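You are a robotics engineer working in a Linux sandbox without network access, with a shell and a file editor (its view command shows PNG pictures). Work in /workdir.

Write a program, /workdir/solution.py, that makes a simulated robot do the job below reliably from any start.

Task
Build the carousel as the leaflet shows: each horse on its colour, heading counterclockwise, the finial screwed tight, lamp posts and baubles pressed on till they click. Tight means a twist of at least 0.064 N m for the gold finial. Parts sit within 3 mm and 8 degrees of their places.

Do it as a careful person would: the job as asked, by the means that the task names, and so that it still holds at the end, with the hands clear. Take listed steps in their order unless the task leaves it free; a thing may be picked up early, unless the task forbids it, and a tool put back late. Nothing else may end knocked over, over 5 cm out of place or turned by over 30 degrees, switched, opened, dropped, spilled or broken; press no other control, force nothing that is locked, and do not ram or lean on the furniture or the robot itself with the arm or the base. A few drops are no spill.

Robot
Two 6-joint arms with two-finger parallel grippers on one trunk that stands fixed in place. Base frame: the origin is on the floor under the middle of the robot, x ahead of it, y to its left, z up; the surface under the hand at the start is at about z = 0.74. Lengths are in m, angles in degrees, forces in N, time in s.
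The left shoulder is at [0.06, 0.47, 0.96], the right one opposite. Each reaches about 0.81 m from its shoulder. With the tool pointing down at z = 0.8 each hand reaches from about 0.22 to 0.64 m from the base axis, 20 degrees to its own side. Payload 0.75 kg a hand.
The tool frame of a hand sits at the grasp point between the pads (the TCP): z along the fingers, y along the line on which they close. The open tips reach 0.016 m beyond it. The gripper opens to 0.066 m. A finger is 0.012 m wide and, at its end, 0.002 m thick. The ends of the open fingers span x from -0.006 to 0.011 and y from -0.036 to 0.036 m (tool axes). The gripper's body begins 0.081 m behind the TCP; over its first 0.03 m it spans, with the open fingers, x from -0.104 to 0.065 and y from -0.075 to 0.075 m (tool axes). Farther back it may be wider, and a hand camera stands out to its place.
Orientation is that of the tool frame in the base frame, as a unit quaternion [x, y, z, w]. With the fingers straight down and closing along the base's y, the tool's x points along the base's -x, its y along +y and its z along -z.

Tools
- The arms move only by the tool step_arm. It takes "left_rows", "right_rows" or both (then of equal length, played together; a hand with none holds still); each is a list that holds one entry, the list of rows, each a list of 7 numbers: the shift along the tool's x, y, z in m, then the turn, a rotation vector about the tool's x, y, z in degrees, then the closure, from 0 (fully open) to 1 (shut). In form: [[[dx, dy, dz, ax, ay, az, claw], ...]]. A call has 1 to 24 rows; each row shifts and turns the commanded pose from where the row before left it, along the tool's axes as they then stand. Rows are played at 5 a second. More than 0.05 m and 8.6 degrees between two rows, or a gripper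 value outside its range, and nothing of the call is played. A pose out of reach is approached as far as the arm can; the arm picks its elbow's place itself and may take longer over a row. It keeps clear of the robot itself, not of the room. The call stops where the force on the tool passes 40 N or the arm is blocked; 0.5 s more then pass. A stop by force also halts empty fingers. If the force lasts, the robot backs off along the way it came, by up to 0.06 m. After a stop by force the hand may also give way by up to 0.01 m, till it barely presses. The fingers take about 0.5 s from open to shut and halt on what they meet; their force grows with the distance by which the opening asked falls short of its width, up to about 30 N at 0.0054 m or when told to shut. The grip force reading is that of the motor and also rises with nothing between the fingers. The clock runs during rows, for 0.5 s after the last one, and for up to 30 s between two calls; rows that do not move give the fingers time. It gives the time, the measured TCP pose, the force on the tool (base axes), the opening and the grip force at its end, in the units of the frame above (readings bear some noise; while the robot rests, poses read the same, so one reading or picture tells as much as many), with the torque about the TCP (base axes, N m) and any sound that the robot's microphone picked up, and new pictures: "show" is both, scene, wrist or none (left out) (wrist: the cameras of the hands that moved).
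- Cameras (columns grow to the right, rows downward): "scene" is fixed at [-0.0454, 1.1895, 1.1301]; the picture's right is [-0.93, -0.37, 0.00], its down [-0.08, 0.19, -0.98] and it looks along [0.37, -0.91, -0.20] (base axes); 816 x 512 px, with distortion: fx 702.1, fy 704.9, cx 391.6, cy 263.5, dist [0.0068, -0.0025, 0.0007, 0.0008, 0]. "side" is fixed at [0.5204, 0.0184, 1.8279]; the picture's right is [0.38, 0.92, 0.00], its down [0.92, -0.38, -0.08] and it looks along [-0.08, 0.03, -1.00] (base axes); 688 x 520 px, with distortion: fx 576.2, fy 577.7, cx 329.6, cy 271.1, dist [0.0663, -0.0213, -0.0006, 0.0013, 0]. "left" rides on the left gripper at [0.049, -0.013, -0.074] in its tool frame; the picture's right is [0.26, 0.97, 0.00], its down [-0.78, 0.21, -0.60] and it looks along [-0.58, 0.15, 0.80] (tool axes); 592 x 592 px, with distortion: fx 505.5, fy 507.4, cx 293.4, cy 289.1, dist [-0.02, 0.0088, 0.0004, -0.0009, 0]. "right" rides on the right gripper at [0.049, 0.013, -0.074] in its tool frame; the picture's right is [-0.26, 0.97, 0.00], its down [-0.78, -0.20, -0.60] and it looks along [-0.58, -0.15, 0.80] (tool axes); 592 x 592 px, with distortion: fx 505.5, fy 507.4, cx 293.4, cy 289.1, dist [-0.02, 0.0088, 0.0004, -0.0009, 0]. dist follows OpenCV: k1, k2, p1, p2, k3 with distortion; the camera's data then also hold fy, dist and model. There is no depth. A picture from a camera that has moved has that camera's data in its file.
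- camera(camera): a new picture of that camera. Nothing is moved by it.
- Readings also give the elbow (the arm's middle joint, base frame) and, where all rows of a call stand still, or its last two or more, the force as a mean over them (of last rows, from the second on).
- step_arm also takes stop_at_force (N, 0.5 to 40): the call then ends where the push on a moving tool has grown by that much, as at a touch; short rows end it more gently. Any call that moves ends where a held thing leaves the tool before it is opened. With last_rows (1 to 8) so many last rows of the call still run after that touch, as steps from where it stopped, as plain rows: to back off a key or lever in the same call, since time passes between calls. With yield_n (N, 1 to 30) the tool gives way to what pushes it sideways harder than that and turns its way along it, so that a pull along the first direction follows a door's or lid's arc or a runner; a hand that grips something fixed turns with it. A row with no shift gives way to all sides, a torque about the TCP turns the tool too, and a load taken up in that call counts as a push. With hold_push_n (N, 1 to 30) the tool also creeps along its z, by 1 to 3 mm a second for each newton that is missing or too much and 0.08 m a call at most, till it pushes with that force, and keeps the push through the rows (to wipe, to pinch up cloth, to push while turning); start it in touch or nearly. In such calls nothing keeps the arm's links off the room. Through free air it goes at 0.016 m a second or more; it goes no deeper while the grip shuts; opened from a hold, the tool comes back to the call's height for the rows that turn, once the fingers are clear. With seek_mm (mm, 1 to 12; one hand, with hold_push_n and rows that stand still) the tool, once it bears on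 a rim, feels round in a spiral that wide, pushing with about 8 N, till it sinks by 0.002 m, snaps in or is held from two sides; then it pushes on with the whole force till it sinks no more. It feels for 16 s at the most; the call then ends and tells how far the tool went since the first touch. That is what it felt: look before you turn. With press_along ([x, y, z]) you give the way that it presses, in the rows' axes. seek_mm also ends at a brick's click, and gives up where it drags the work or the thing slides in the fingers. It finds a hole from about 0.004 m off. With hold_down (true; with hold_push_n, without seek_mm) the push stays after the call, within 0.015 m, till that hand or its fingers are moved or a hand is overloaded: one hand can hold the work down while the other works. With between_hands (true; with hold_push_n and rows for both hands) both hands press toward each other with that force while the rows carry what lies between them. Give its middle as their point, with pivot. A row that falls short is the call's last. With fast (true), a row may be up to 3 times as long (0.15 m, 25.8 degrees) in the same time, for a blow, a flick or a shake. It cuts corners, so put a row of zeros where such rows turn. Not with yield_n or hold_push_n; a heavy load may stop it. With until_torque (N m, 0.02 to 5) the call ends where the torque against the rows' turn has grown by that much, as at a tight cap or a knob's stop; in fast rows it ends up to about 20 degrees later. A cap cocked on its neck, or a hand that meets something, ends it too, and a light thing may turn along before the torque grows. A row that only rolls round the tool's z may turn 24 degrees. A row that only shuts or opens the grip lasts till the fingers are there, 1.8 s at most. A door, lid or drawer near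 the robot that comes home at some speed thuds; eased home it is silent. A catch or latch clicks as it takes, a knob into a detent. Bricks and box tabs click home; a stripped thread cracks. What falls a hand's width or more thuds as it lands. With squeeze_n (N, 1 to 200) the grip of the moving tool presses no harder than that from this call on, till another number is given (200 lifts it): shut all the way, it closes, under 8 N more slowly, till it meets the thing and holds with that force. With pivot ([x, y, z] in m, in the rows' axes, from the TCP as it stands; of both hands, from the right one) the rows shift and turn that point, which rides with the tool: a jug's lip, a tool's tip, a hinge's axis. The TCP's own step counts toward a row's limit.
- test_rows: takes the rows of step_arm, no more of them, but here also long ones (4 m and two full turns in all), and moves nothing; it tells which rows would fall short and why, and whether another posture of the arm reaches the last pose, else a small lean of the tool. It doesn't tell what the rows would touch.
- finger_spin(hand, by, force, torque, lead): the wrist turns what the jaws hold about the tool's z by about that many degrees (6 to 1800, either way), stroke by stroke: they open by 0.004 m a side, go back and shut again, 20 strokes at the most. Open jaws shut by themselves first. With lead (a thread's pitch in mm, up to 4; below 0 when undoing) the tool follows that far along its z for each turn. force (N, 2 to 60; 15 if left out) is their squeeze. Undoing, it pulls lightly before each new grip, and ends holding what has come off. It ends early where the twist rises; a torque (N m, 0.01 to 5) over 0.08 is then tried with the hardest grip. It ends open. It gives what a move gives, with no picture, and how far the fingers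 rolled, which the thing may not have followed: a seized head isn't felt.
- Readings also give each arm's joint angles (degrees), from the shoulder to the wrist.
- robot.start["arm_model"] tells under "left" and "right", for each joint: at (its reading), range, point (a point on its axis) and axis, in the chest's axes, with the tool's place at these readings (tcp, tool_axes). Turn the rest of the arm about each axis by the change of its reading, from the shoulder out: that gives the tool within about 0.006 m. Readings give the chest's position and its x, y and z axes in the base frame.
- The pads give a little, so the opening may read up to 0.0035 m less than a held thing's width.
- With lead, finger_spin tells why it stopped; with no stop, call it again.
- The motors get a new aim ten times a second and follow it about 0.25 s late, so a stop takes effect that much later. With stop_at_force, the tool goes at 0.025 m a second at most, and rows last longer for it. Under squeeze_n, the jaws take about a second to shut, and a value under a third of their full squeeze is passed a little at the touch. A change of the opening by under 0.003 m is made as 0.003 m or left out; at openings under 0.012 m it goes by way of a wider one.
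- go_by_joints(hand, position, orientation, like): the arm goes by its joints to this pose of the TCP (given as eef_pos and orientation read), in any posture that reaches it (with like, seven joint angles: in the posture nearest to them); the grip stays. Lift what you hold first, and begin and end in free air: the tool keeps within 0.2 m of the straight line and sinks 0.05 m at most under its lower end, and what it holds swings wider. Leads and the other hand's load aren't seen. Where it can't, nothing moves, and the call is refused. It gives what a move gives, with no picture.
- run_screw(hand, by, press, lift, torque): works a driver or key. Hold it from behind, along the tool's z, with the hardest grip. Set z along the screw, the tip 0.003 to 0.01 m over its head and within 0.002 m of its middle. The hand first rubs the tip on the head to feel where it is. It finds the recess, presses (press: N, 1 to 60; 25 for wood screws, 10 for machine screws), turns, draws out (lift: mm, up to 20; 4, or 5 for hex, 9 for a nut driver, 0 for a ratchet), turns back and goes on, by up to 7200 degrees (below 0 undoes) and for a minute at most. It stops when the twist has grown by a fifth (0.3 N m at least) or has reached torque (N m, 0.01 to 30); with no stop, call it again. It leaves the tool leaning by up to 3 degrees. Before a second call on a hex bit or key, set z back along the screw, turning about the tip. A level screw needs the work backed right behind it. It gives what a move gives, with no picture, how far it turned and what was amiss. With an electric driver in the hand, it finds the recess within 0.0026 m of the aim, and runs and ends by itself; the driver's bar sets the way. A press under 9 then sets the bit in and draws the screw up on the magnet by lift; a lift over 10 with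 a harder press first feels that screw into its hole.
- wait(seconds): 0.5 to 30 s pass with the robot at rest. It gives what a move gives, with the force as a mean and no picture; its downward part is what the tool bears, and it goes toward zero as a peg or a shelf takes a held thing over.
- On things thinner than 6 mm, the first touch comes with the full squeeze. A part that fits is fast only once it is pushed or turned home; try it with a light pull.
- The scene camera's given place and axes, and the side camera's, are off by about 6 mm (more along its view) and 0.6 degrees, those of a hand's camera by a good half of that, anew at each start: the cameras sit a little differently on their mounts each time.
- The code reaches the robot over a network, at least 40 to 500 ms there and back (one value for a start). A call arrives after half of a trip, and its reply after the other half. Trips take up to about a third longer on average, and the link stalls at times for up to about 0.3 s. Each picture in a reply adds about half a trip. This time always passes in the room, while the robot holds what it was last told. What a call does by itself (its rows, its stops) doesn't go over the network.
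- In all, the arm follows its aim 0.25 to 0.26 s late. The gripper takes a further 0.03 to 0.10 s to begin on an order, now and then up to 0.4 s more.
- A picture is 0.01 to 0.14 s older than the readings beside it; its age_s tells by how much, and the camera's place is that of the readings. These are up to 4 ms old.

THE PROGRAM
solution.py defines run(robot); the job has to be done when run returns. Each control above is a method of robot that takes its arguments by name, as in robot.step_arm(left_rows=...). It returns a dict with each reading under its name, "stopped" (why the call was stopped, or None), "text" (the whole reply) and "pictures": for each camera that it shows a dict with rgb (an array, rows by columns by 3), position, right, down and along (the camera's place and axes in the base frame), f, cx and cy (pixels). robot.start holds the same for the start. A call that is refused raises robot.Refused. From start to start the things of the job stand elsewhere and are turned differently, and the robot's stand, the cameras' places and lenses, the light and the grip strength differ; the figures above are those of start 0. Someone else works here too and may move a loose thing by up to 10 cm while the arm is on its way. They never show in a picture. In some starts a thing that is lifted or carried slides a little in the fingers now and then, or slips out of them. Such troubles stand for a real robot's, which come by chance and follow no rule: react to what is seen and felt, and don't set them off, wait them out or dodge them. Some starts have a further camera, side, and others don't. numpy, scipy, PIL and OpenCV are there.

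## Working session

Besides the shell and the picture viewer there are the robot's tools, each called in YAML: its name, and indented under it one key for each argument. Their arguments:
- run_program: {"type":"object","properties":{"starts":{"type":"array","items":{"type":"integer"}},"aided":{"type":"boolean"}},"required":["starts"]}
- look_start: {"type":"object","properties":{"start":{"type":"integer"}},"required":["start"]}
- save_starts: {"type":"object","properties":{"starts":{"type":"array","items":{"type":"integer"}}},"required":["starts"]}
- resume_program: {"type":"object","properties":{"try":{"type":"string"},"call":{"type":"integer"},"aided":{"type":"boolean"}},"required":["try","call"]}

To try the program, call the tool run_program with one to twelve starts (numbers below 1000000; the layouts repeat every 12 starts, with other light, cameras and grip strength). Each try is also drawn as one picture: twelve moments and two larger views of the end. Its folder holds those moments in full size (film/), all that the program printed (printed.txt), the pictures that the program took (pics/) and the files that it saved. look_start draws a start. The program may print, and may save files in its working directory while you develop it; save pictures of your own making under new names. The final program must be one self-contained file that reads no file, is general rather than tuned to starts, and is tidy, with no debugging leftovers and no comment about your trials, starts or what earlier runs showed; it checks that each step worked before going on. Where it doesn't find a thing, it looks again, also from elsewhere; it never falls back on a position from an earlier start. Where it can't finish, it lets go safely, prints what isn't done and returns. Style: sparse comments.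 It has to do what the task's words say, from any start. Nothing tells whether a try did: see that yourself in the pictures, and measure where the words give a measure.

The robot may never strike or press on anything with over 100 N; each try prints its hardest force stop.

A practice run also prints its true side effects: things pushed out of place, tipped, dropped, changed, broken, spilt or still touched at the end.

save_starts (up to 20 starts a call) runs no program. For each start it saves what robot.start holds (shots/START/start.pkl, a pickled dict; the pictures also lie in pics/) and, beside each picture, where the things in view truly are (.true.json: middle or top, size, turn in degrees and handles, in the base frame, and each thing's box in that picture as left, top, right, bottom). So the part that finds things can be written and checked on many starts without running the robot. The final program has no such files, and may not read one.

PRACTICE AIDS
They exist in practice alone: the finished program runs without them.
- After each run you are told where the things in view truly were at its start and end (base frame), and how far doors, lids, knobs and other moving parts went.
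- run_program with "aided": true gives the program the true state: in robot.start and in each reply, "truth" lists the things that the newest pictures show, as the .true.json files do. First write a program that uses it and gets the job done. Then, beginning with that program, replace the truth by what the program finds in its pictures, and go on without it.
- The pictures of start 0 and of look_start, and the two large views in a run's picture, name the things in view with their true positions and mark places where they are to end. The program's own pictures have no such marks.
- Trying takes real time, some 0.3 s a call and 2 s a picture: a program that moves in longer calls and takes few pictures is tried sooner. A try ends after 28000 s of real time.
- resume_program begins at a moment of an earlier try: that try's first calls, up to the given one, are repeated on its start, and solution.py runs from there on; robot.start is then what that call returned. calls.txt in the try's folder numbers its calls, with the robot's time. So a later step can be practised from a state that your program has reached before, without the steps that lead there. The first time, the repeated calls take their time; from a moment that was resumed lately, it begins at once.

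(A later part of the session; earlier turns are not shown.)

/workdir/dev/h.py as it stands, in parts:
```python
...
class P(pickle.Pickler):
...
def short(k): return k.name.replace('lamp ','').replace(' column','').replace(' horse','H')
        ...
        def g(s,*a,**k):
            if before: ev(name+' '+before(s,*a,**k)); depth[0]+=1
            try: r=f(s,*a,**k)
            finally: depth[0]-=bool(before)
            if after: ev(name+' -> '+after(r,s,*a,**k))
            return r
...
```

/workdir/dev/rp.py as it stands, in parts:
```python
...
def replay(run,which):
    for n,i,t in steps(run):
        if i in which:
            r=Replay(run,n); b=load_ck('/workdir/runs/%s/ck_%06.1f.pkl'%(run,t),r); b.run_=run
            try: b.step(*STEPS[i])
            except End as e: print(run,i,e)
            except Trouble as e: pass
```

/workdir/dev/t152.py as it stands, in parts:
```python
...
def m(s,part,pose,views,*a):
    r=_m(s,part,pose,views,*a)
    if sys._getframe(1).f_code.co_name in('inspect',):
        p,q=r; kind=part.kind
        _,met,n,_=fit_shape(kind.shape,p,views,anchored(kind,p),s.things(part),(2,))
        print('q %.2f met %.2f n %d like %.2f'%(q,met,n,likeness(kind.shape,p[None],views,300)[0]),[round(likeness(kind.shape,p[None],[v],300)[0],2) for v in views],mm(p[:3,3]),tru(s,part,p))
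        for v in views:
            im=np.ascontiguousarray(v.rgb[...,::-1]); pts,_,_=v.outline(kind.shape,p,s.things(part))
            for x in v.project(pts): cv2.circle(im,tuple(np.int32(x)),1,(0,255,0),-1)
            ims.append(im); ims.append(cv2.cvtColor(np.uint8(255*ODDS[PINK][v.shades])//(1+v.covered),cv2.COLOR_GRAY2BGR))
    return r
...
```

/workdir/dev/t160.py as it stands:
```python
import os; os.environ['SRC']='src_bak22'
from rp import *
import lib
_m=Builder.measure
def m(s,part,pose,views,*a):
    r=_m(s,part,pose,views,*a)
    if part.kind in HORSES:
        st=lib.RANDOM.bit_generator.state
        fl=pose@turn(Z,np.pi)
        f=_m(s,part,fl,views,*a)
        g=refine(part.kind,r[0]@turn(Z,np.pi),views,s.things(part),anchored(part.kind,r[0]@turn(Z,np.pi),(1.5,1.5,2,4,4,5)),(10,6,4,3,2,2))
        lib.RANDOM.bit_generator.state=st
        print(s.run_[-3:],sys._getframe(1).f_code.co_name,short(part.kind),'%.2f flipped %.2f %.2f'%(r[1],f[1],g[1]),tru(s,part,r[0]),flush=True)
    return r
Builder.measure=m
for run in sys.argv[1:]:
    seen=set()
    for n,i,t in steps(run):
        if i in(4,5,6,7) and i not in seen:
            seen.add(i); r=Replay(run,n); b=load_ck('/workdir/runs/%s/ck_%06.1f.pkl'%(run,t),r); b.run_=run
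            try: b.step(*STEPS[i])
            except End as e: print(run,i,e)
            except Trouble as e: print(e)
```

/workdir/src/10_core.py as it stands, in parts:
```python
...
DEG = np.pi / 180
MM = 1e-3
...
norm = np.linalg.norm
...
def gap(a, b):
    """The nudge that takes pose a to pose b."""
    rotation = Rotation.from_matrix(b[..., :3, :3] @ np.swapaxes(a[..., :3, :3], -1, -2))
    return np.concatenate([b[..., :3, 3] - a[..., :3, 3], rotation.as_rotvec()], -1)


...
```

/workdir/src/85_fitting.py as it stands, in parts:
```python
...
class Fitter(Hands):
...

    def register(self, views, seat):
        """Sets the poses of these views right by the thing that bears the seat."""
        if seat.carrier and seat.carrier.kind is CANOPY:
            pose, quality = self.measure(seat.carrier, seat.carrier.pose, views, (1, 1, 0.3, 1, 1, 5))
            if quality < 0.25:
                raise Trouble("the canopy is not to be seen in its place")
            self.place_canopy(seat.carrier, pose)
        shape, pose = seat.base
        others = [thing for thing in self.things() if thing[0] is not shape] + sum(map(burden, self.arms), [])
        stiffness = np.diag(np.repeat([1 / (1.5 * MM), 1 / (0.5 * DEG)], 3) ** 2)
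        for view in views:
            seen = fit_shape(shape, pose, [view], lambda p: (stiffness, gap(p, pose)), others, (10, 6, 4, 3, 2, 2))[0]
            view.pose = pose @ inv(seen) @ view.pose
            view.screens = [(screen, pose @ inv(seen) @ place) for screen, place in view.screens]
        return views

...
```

View /workdir/v/m.png

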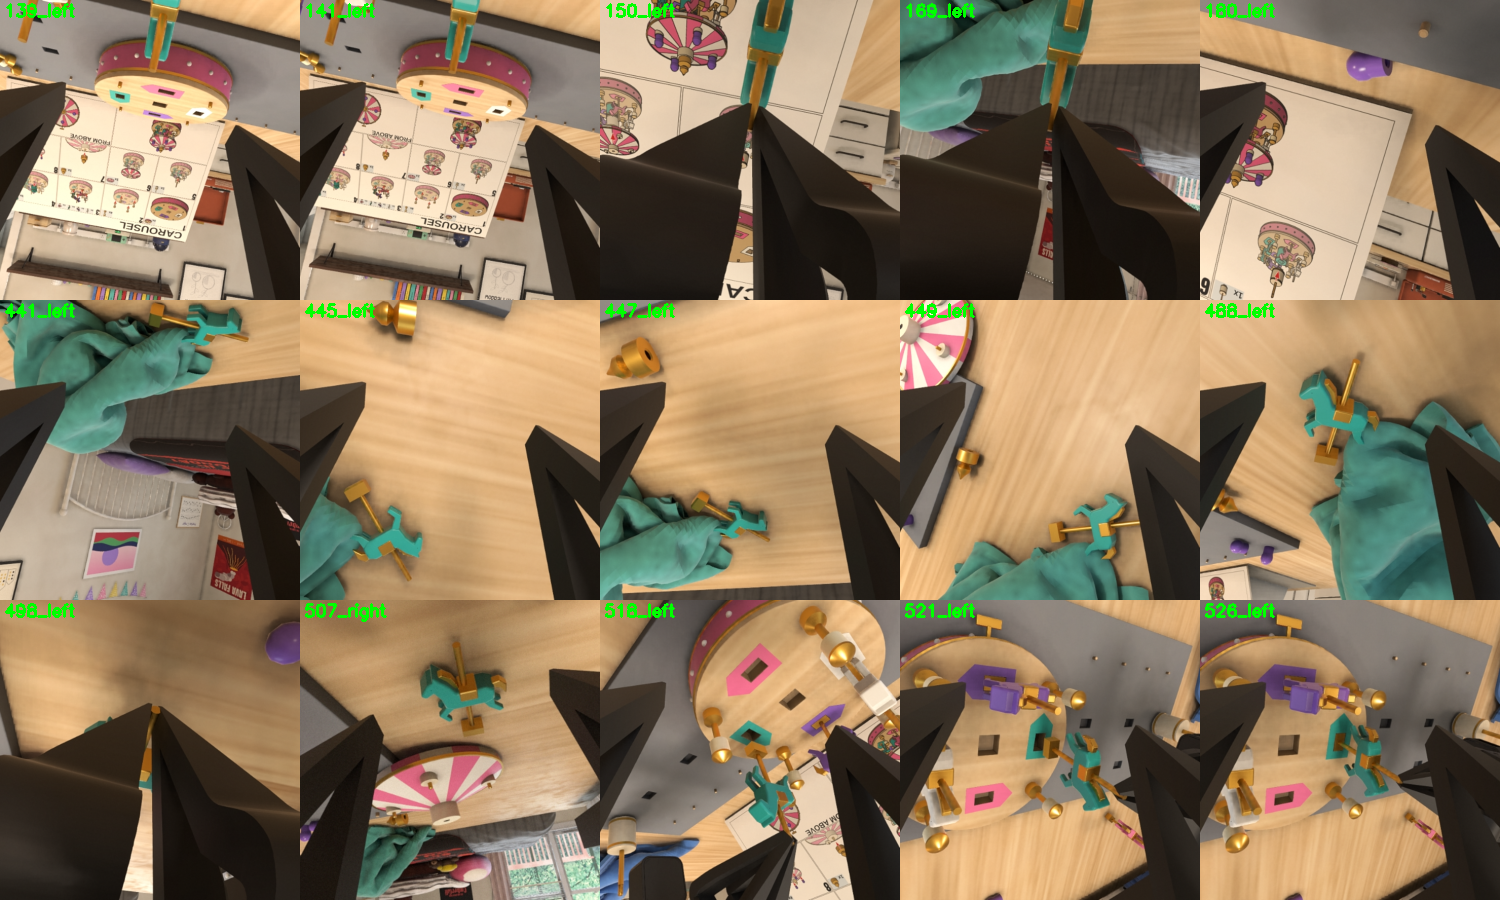

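```bash
cd /workdir/dev && cat /tmp/a.txt /tmp/b.txt | awk '/flipped/{print $1,$2,$3,$4,$6,$4-$6}' | sort -k6 -n | sed -n '1,3p;$p'; cat /tmp/a.txt /tmp/b.txt | wc -l; pkill -f t160.py; cat > t161.py <<'E'
import os; os.environ['SRC']='src_bak22'
from rp import *
import lib
_f=lib.fit_shape
def f(shape,pose,views,*a,**k):
    r=_f(shape,pose,views,*a,**k)
    fr=sys._getframe(1)
    if fr.f_code.co_name=='register':
        seat=fr.f_locals['seat']; g=gap(pose,r[0])
        print(fr.f_locals['self'].run_[-3:],short(seat.carrier.kind) if seat.carrier else 'deck',len(fr.f_locals['views']),'met %.2f n %d'%r[1:3],'d %.1f a %.1f'%(norm(g[:3])/MM,norm(g[3:])/DEG),flush=True)
    return r
lib.fit_shape=f
for run in sys.argv[1:]:
    replay(run,(1,3,5,7,8,9,10))
E
(OMP_NUM_THREADS=1 timeout 200 python3 t161.py 045_start23{0,1,2,3,4,5} > /tmp/a.txt 2>&1 &) ; (OMP_NUM_THREADS=1 timeout 200 python3 t161.py 045_start239 045_start23{6,7,8} 045_start24{0,1} > /tmp/b.txt 2>&1 &); cat lib.py; cat h.py; cat an.py; cat stub_x44.py; grep -n "DECK_IN_PLACE\|ON_DECK\|KEY_SPOT\|ROD_TOP\|DECK_RADIUS\|SEARCH_AREA" ../src/*
```

```text
240 <lambda> whiteH 0.30 0.21 0.09
240 <lambda> whiteH 0.32 0.21 0.11
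233 <lambda> whiteH 0.54 0.40 0.14
234 inspect purpleH 0.72 0.36 0.36
139
import glob,sys,pickle,json,time
sys.path.insert(0,'/workdir'); sys.path.insert(0,'/workdir/dev')
from mont import mont
from logr import load
import os
for _f in sorted(glob.glob('/workdir/%s/[0-9]*.py'%os.environ.get('SRC','src'))): exec(compile(open(_f).read(),_f,'exec'))
np.set_printoptions(suppress=True,linewidth=200,precision=2)
COLS=[(200,160,100),(120,120,120),(255,200,0),(255,255,255),(150,0,255),(0,200,160),(255,90,150),(0,0,0),(200,200,200),(0,0,255),(60,30,0)]
def labelimg(v): return np.uint8(COLS)[ODDS[:PALE].argmax(0)[v.shades]]
def overlay(v,items,others=(),size=400,crop=True,reach=3,rot=True,pad=12):
    P=[]
    for sh,po in items:
        p,n,c=v.outline(sh,po,others,3)
        if len(p): f,w=v.match(p,n,c,reach); P.append((v.project(p),f,w))
    if not P: return np.zeros((size,size,3),np.uint8)
    uv,f,w=(np.concatenate(a) for a in zip(*P))
    if crop: c=(uv.min(0)+uv.max(0))/2; r=(uv.max(0)-uv.min(0)).max()/2+pad
    else: c=(v.size-1)/2; r=v.size.max()/2
    s=size/2/r*(-1 if rot else 1); A=np.array([[s,0,size/2-s*c[0]],[0,s,size/2-s*c[1]]])
    im=cv2.warpAffine(v.rgb,A,(size,size),flags=cv2.INTER_CUBIC)[...,::-1].copy()
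    for a,b,ww in zip(uv,f,w):
        good=ww>.3 and norm(a-b)<1.2
        cv2.circle(im,tuple(np.round((A@[*a,1])*16).astype(int)),16,(0,255,0) if good else (0,0,255),-1,cv2.LINE_AA,4)
    return im
"""full dev runs with traces (out.txt: every call; ev.txt: events) and checkpoints ck_<time>.pkl"""
from x import *
import lib, traceback, resource, io
SHARED={f'k{i}':k for i,k in enumerate(SEARCH_ORDER)}; SHARED.update({f's{i}':k.shape for i,k in enumerate(SEARCH_ORDER)})
class Stop(BaseException): pass
class P(pickle.Pickler):
    def persistent_id(s,o):
        if isinstance(o,Log): return 'robot'
        if isinstance(o,(Kind,Shape)): return next((n for n,v in SHARED.items() if v is o),None)
        if isinstance(o,dict) and 'time_s' in o: return 'reply'
def save_ck(b,tag):
    t=now(b)
    with open('ck_%06.1f.pkl'%t,'wb') as f: P(f).dump((b,RANDOM.bit_generator.state))
    return t
def load_ck(path,robot):
    class U(pickle.Unpickler):
        def persistent_load(s,n): return robot if n=='robot' else robot.start if n=='reply' else SHARED[n]
    b,st_=U(open(path,'rb')).load(); RANDOM.bit_generator.state=st_
    for a in b.arms: a.__dict__.setdefault('mishaps',[]); a.__dict__.setdefault('clicked',False); a.__dict__.setdefault("locked",False)
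    for p in b.parts: p.__dict__.setdefault("moves",0)
    b.scenery=np.float32(np.maximum(b.scenery,b.platform())); return b
def now(b): return max(a.reply['time_s'] for a in b.arms)
def mm(p): return '(%s)'%','.join('%.1f'%v for v in np.ravel(p)/MM)
def short(k): return k.name.replace('lamp ','').replace(' column','').replace(' horse','H')
TRUE={}
NAME={k:n for n,k in KINDS.items()}
def tru(b,part,pose=None):
    """error of the believed pose against the latest truth"""
    pose=part.pose if pose is None else pose
    if pose is None or b.O is None: return ''
    c=apply(pose,[mid(NAME[part.kind])])[0]; T=[t for t in TRUE.get('last',[]) if t['name']==NAME[part.kind]]
    if not T: return ' [no truth]'
    t=min(T,key=lambda t:norm(np.array(t['centre'])-b.O-c)); e=np.array(t['centre'])-b.O-c
    return ' [true-%s tilt%d yaw%d vs tilt%d yaw%d]'%(mm(e),t['tilt'],t['yaw'],np.arccos(np.clip(pose[2,2],-1,1))/DEG,np.arctan2(pose[1,0],pose[0,0])/DEG)
def instrument(b,cap,wall,until):
    EV=open('ev.txt','w',buffering=1); t0=time.time(); C=type(b); depth=[0]; b_troubles=[0]
    def ev(s): line='%4d t%.0f %s%s'%(b.robot.n,now(b),' '*depth[0],s); EV.write(line+'\n'); print('#',s)
    lib.ev=ev
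    hook(b); note=Arm.note
    def n3(arm,reply):
        note(arm,reply)
        if reply.get('truth') and reply.get('pictures'): TRUE['last']=reply['truth']
        if reply.get('heard'): ev('HEARD %s'%reply['heard'])
        if 'out of reach' in reply['text']: ev('REACH %s %s'%(callers(),reply['text'].split('out of reach')[1][38:130].split('\n')[0]))
        if reply['stopped']: ev('STOPPED %s %s'%(callers(),reply['stopped']))
        if time.time()-t0>wall: raise Stop('wall time')
    Arm.note=n3
    def wrap_(name,before=None,after=None,cls=C):
        f=getattr(cls,name)
        def g(s,*a,**k):
            if before: ev(name+' '+before(s,*a,**k)); depth[0]+=1
            try: r=f(s,*a,**k)
            finally: depth[0]-=bool(before)
            if after: ev(name+' -> '+after(r,s,*a,**k))
            return r
        setattr(cls,name,g)
    def stepping(s,kind,*a):
        if until is not None and s.done>=until: raise Stop('until')
        return '%d %s ck=%.1f cpu%.0f wall%.0f mem%d'%(s.done,short(kind),save_ck(s,'step'),time.process_time(),time.time()-t0,resource.getrusage(0).ru_maxrss/1024)
    def listing(s): return ' '.join('%s%s'%(short(p.kind),'?' if p.state==MISSING else '(%d,%d,t%d)'%(*p.middle[:2]/MM,np.arccos(np.clip(p.pose[2,2],-1,1))/DEG)) for p in s.parts if p.state in(LOOSE,MISSING))
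    wrap_('step',stepping); wrap_('make_way',lambda s:'ck=%.1f'%save_ck(s,''))
    wrap_('map_bench',None,lambda r,s,v:'%d views cpu%.0f %s'%(len(v),time.process_time(),listing(s)))
    wrap_('find',lambda s:' '.join(short(p.kind) for p in s.those(MISSING)),None)
    wrap_('seek',None,lambda r,s,*a:'missing '+' '.join(short(p.kind) for p in s.those(MISSING)))
    wrap_('grasp',lambda s,arm,p,t,o:'%s %s %s %s op%.0f'%(short(p.kind),mm(p.middle),arm.side[0],desc(t),o/MM))
    wrap_('sight',None,lambda r,s,p,v,*a:mm(p.middle)+tru(s,p))
    wrap_('feel_hold',None,lambda r,s,arm:'op%.1f'%(arm.opening/MM)+tru(s,arm.part,arm.held()))
    wrap_('line_up',None,lambda r,s,arm,seat:desc(arm.tool())+tru(s,arm.part,arm.held()))
    wrap_('peck',None,lambda r,s,arm,g,**k:'%s %s'%(r,mm((arm.held()-g)[:3,3])))
    wrap_('press',None,lambda r,s,arm,p,f,*a:'clicks+%d z-floor %.1f F%s xy%s'%(s.clicked(),(apply(arm.tool(),[p])[0,2]-f[2])/MM,np.round(arm.wrench[:3]),mm((apply(arm.tool(),[p])[0]-f)[:2])))
    wrap_('view_of',None,lambda r,s,p,*a:short(p.kind)+tru(s,p)*(p.kind is CANOPY))
    wrap_('true_up',lambda s,*a:'ck=%.1f'%save_ck(s,'')); wrap_('astride',lambda s,arm,t,*o:arm.side+' '+desc(t))
    wrap_('sink',None,lambda r,s,arm,g:'%s %s'%(r,mm((arm.held()-g)[:3,3])))
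    wrap_('inspect',None,lambda r,s,p,seat:'%s %s'%(mm(r[:3]),np.round(r[3:]/DEG,1))+tru(s,p))
    wrap_('wind',lambda s,arm,f,h,t:'%s n%d %s'%(arm.side,len(t),desc(t[0])),lambda r,s,arm,f,h,t:'z%.1f'%(f.pose[2,3]/MM))
    def stroke(r,s,arm,t):
        w=sys._getframe(2).f_locals; return 'left%.1f M%.2f free%.2f op%.1f'%(w['left']/MM,r,np.percentile(w['free'] or [0],70),arm.opening/MM)
    wrap_('resistance',None,stroke)
    wrap_('put_down',lambda s,arm,pose,*a:'%s tilt%d %s'%(mm(pose[:3,3]),np.arccos(np.clip(pose[2,2],-1,1))/DEG,a))
    for n in('rake','open_up','move_aside','pinch','examine'): wrap_(n,lambda s,p,*a:short(p.kind)+mm(p.middle))
    wrap_('set_aside',lambda s,arm:arm.side); wrap_('withdraw',lambda s:'')
    wrap_('calibrate',None,lambda r,s,arm,*a:'%s n%d err%s'%(arm.side,len(r),np.round(arm.errors[:6]/DEG,1)))
    init=Trouble.__init__
    def ti(s,*a):
        init(s,*a); names=[f.name for f in traceback.extract_stack() if '/src/' in f.filename]
        ev('TROUBLE %s @ %s'%(a[0],' '.join(names[-6:])))
    Trouble.__init__=ti
    rec=C.withdraw
    def rec2(s):
        b_troubles[0]+=1
        if b_troubles[0]>cap: raise Stop('too many troubles')
        return rec(s)
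    C.withdraw=rec2
    return ev
def origin(robot):
    import os
    return np.array([.525,Y0.get(int(os.getcwd().split('start')[-1])%12,0),.79])
def go(robot,cap=8,wall=7000,until=None,ck=None,job=None):
    out=sys.stdout; sys.stdout=open('out.txt','w',buffering=1); log=Log(robot)
    if ck:
        b=load_ck('/workdir/runs/'+ck,log); b.survey=lambda:None
    else: b=Builder(log); b.O=origin(robot)
    ev=instrument(b,cap,wall,until); res='ok'
    try:
        if job: job(b)
        elif ck:
            del b.survey
            if not b.done: b.persist(b.make_way)
            for step in STEPS[b.done:]: b.persist(b.step,*step); b.done+=1
        else: b.build()
        if not job: b.withdraw()
    except (Stop,Trouble) as e: res='END %s'%e
    except Exception: res='EXC '+traceback.format_exc()[-700:]
    ev(res+' cpu%.0f'%time.process_time()); print('done',b.done,'t%.0f'%now(b),res[-200:],file=out)
from h import *
import glob,re
class L0(Log):
    def __init__(s): s.start={}
def light(run):
    """log without pictures (cached)"""
    f=f'/workdir/runs/{run}/light.pkl'
    import os
    if not os.path.exists(f):
        out=[]
        with open(f'/workdir/runs/{run}/log.pkl','rb') as g:
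            while True:
                try: l=pickle.load(g)
                except Exception: break
                if l[2]: l[2]['pictures']={k:None for k in l[2].get('pictures') or {}}
                out.append(l)
        pickle.dump(out,open(f,'wb'))
    return pickle.load(open(f,'rb'))
def builder(run,t=0):
    f=[f for f in sorted(glob.glob(f'/workdir/runs/{run}/ck_*')) ]; g=[x for x in f if float(x.split('ck_')[1][:-4])<=t+.5] or f[:1]
    return load_ck(g[-1],L0())
def calls(run,want):
    out={}
    with open(f'/workdir/runs/{run}/log.pkl','rb') as f:
        for n in range(max(want)+1):
            l=pickle.load(f)
            if n in want: out[n]=l
    return out
def views(run,ns,b=None):
    C=calls(run,ns); b=b or builder(run,C[ns[0]][2]['time_s']); V=[]
    for n in ns:
        r=C[n][2]
        for a in b.arms: a.note(r)
        a=[a for a in b.arms if a.side in r['pictures']][0]; a.rest=lambda **k:None; v=a.look(); v.truth=[dict(t,c=np.array(t['centre'])-b.O) for t in r.get('truth') or []]; V.append(v)
    return b,V
def show(ims,cols=4):
    import os
    cols=min(cols,len(ims))
    while len(ims)%cols: ims.append(ims[0]*0)
    if os.path.exists('/workdir/v/m.png'): os.remove('/workdir/v/m.png')
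    cv2.imwrite('/workdir/v/m.png',np.vstack([np.hstack(ims[i:i+cols]) for i in range(0,len(ims),cols)]))
import sys,os
sys.path.insert(0,'/workdir/dev')
from h import *
import lib
def state(b):
    T={t['name'][:6]:t for t in TRUE.get('last',[])}
    return ' '.join('%s%s t%d y%d'%(n,mm(np.array(T[n]['centre'])-b.O).replace('.0',''),T[n]['tilt'],T[n]['yaw']) for n in ('gold f','stripe','lower ') if n in T)
def cloth(b,rng):
    kind=[POST,POST,BAUBLE][rng.integers(3)]; p=min(b.those(LOOSE,kind),key=b.grip_cost)
    _,arm,tool,op=best_grip(p,b.arms,b.terrain(p))
    if not b.grasp(arm,p,tool,op): raise Trouble('again')
    D=cv2.GaussianBlur(cv2.distanceTransform(np.uint8(b.scenery<=ground(FLOOR_PLAN)+.009)|np.uint8(np.abs(FLOOR_PLAN[...,1])<.335),cv2.DIST_L2,5)*CELL,(0,0),3); G=np.dstack(np.gradient(D))
    ok=(np.abs(D-kind.width/2+1.5*MM)<MM)&(np.abs(FLOOR_PLAN[...,0]-.08)<.06)&(np.abs(np.abs(FLOOR_PLAN[...,1])-.42)<.07)
    P=[shift(*FLOOR_PLAN[ij])@turn(Z,np.arctan2(*G[ij][::-1])+s*np.pi/2)@turn(Y,kind.rests[1])@shift(*-p.shape.middle) for ij in map(tuple,rng.permutation(np.argwhere(ok))[:8]) for s in (-1,1)]
    s0=b.scenery; b.scenery=np.float32(np.maximum(s0-.025*(np.abs(FLOOR_PLAN[...,1])>.345),b.platform()))
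    try:
        c,_,place=best_pose(arm,dropped(p.shape,np.array(P)),b.terrain(),RELEASE_ROOM)
        if not np.isfinite(c): lib.ev('X no place'); b.scenery=s0; return b.set_aside(arm)
        b.put_down(arm,place,MISSING); b.park(arm)
    finally: b.scenery=s0
    b.find(); return p
def retrieve(b,p):
    for _ in range(4):
        c=b.grip_cost(p); lib.ev('X cost %.1f'%c)
        if c>AWKWARD:
            if not b.trim_mound(p): return lib.ev('X trim useless')
        else:
            n=p.moves; b.move_aside(p)
            if p.moves>n: return lib.ev('X retrieved')
def finial(b,rng):
    kind,carrier,offset=STEPS[11]; seat=Seat(offset,b.those(FITTED,CANOPY)[0]); part=b.choose(FINIAL)
    arm=b.fetch(part,seat.pose[None]); b.approach(arm,seat)
    for k in range(6):
        goal=b.line_up(arm,seat); off=shift(*rng.normal(0,1.3*MM,2)*(k%3==2))
        a=b.peck(arm,off@goal); c=b.is_in(arm,seat); lib.ev('X peck %d in %d %s'%(a,c,state(b)))
        t=[0,4,0,12,0,2][k]
        if t: goal=goal@turn(Z,-t*DEG); arm.glide(raised(goal,-MM)@inv(arm.hold))
        h=b.has_caught(arm,goal,seat.carrier); lib.ev('X turn %d CAUGHT %d rise %.1f %s'%(t,h,(arm.held()-goal)[2,3]/MM,state(b)))
        if h:
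            s=b.sink(arm,goal); b.witness(b.other(arm)); lib.ev('X sunk %d %s'%(s,state(b)))
            if k>2: break
            goal=goal@turn(Z,(t+15)*DEG); arm.glide(goal@inv(arm.hold))
            h=b.has_caught(arm,goal,seat.carrier); lib.ev('X undone CAUGHT %d rise %.1f %s'%(h,(arm.held()-goal)[2,3]/MM,state(b)))
            if h: b.sink(arm,goal); break
    else: goal=b.enter(arm,seat)
    b.let_go(arm,part,facing(0,goal,seat.pose),FITTED); b.inspect(part,seat); lib.ev('X end '+state(b))
def job(b):
    rng=np.random.default_rng(int('0'+''.join(c for c in os.getcwd()[-3:] if c.isdigit()))); b.survey()
    with suppress(Trouble):
        p=b.persist(cloth,b,rng,tries=2)
        if p and p.state==LOOSE: b.persist(retrieve,b,p,tries=4)
    b.withdraw()
    for step in STEPS[8:11]: b.persist(b.step,*step,tries=4)
    b.persist(finial,b,rng,tries=2)
def run(robot):
    go(robot,cap=14,wall=3000,job=job)
../src/20_shapes.py:7:DECK_RADIUS, KEY_SPOT = 79 * MM, np.array([90, 0, -22.5]) * MM
../src/30_vision.py:75:    return np.where(x * x + y * y < DECK_RADIUS ** 2, 0, np.where(on_tray, TRAY_Z, TABLE_Z))
../src/62_parts.py:32:SEARCH_AREA = np.dstack([FLOOR_PLAN, ground(FLOOR_PLAN)])[1::3, 1::3]
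../src/62_parts.py:88:    points = SEARCH_AREA[area] + np.array([7, 17, 30, 46])[:, None, None] * (0, 0, MM)
../src/64_grips.py:130:    return (reach > 0.61) | (norm(points[..., :2] - KEY_SPOT[:2], axis=-1) < 0.17)
../src/66_raking.py:41:        by_key = (points[..., 2] < KEY_SPOT[2]) & (norm(points[..., :2] - KEY_SPOT[:2], axis=-1) < 17 * MM)
../src/66_raking.py:42:        return above.all(-1), (above | by_key & (norm(points[..., :2], axis=-1) > DECK_RADIUS + margin)).all(-1)
../src/70_bench.py:4:WORK_AREA = (np.abs(SEARCH_AREA[..., :2] - (-0.06, 0)) < (0.27, 0.56)).all(2)
../src/70_bench.py:5:ON_DECK = norm(SEARCH_AREA[..., :2], axis=2) < DECK_RADIUS
../src/70_bench.py:8:DECK_IN_PLACE = DECK, np.eye(4)
../src/70_bench.py:39:        return [DECK_IN_PLACE] + [(p.shape, p.pose) for p in self.those(LOOSE) + self.those(FITTED) if p not in without]
../src/70_bench.py:151:            view.cover([DECK_IN_PLACE])
../src/70_bench.py:152:        return poll(SEARCH_AREA, views, [WOOD, GREY])
../src/70_bench.py:163:        known = norm(SEARCH_AREA[..., :2], axis=2) < 0.105
../src/70_bench.py:165:            known |= norm(SEARCH_AREA[..., :2] - canopy.pose[:2, 3], axis=2) < 0.09
../src/70_bench.py:167:        clutter |= np.maximum.accumulate(clutter * (SEARCH_AREA[..., 0] > TRAY_HIGH[0]))
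../src/70_bench.py:182:                area = ON_DECK if on_deck else WORK_AREA & (bare < 0.3 if kind is CANOPY else busy)
../src/85_fitting.py:19:        return (self.carrier.shape, self.carrier.pose) if self.carrier else DECK_IN_PLACE
../src/90_builder.py:15:ROD_TOP = np.array([0, 0, 134]) * MM
../src/90_builder.py:22:    things, poses = [DECK_IN_PLACE], {None: np.eye(4)}
../src/90_builder.py:87:        if (norm(SEARCH_AREA[self.clutter, :2] - part.middle[:2], axis=1) < part.kind.width / 2 + 12 * MM).any():
../src/90_builder.py:187:            if arm.part in self.those(HELD, FINIAL) and norm(arm.held()[:3, 3] - ROD_TOP) < 7 * MM:
../src/90_builder.py:188:                self.let_go(arm, arm.part, shift(*ROD_TOP), FITTED)
```

```bash
sleep 100; cat /tmp/a.txt /tmp/b.txt | wc -l; for k in deck lower upper; do echo $k; cat /tmp/a.txt /tmp/b.txt | grep " $k " | sort -k5 -n | awk '{a[NR]=$0} END{for(i=1;i<=7;i++)print a[i]; print a[int(NR/2)]; print NR}'; done; cat /tmp/a.txt /tmp/b.txt | grep deck | sort -k9 -n | tail -4; cat /workdir/dev/logr.py; cat /workdir/dev/sub.py; cat /tmp/dryh.py
```

```text
187
deck
231 deck 2 met 0.45 n 216 d 5.7 a 0.7
237 deck 2 met 0.62 n 198 d 0.5 a 0.2
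230 deck 1 met 0.63 n 202 d 0.5 a 0.4
230 deck 2 met 0.63 n 228 d 0.6 a 0.2
237 deck 2 met 0.65 n 250 d 0.4 a 0.2
237 deck 2 met 0.66 n 189 d 0.5 a 0.1
239 deck 1 met 0.66 n 190 d 1.3 a 0.3
236 deck 2 met 0.76 n 189 d 0.3 a 0.0
125
lower
231 lower 1 met 0.51 n 66 d 0.7 a 0.1
239 lower 1 met 0.59 n 90 d 2.2 a 0.1
237 lower 2 met 0.60 n 106 d 0.4 a 0.1
237 lower 2 met 0.60 n 114 d 0.3 a 0.1
239 lower 2 met 0.64 n 53 d 2.6 a 0.1
239 lower 2 met 0.65 n 72 d 1.8 a 0.2
230 lower 2 met 0.67 n 106 d 0.3 a 0.3
239 lower 2 met 0.70 n 115 d 2.2 a 0.1
25
upper
231 upper 1 met 0.00 n 0 d 0.0 a 0.0
239 upper 1 met 0.29 n 33 d 1.3 a 0.1
236 upper 2 met 0.40 n 33 d 0.7 a 0.0
231 upper 2 met 0.42 n 51 d 0.5 a 0.0
239 upper 2 met 0.43 n 56 d 2.2 a 0.1
230 upper 2 met 0.53 n 86 d 1.5 a 0.1
239 upper 2 met 0.54 n 65 d 1.4 a 0.2
231 upper 2 met 0.67 n 9 d 1.1 a 0.1
20
231 deck 2 met 0.74 n 256 d 2.6 a 0.5
239 deck 2 met 0.78 n 249 d 2.6 a 0.3
231 deck 2 met 0.75 n 258 d 2.9 a 0.4
231 deck 2 met 0.45 n 216 d 5.7 a 0.7
import pickle,time
class Log:
    def __init__(s,robot):
        s._r=robot; s.Refused=robot.Refused; s.start=robot.start; s._f=open('log.pkl','wb'); s.n=0
        pickle.dump(('start',{},robot.start,time.time()),s._f); s._f.flush()
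    def __getattr__(s,name):
        f=getattr(s._r,name)
        def g(**k):
            s.n+=1
            try: r=f(**k)
            except s.Refused as e: pickle.dump(("refused",k,None,time.time()),s._f); print("REFUSED",name,str(e)[:160]); raise
            pickle.dump((name,k,r,time.time()),s._f); s._f.flush(); return r
        return g
def load(d):
    out=[]
    with open(d+'/log.pkl','rb') as f:
        while True:
            try: out.append(pickle.load(f))
            except EOFError: break
    return out
def sub(f,a,b,n=1):
    p=f'/workdir/src/{f}'+'.py'*(f[-3:]!='.py'); s=open(p).read()
    assert s.count(a)>=1,(f,a)
    if n==1: assert s.count(a)==1,(f,a,s.count(a))
    open(p,'w').write(s.replace(a,b))
def cut(f,a,b,new):
    p=f'/workdir/src/{f}'+'.py'*(f[-3:]!='.py'); s=open(p).read()
    i=s.index(a); j=s.index(b,i) if b else len(s)
    open(p,'w').write(s[:i]+new+s[j:])
import sys,os
sys.path.insert(0,'/workdir/dev'); os.chdir('/workdir/dev')
from dry2 import *
import h
r=M(7); r.start=pickle.load(open('/workdir/dev/known7.pkl','rb'))['start']; b=fill(Dry(r),7); b.O=None
os.makedirs('/tmp/dh',exist_ok=True); os.chdir('/tmp/dh')
h.save_ck=lambda *a:0.0; h.now=lambda b:0.0; h.hook=lambda b:None
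h.instrument(b,5,500,2)
try: b.build()
except h.Stop as e: print('stop',e)
```

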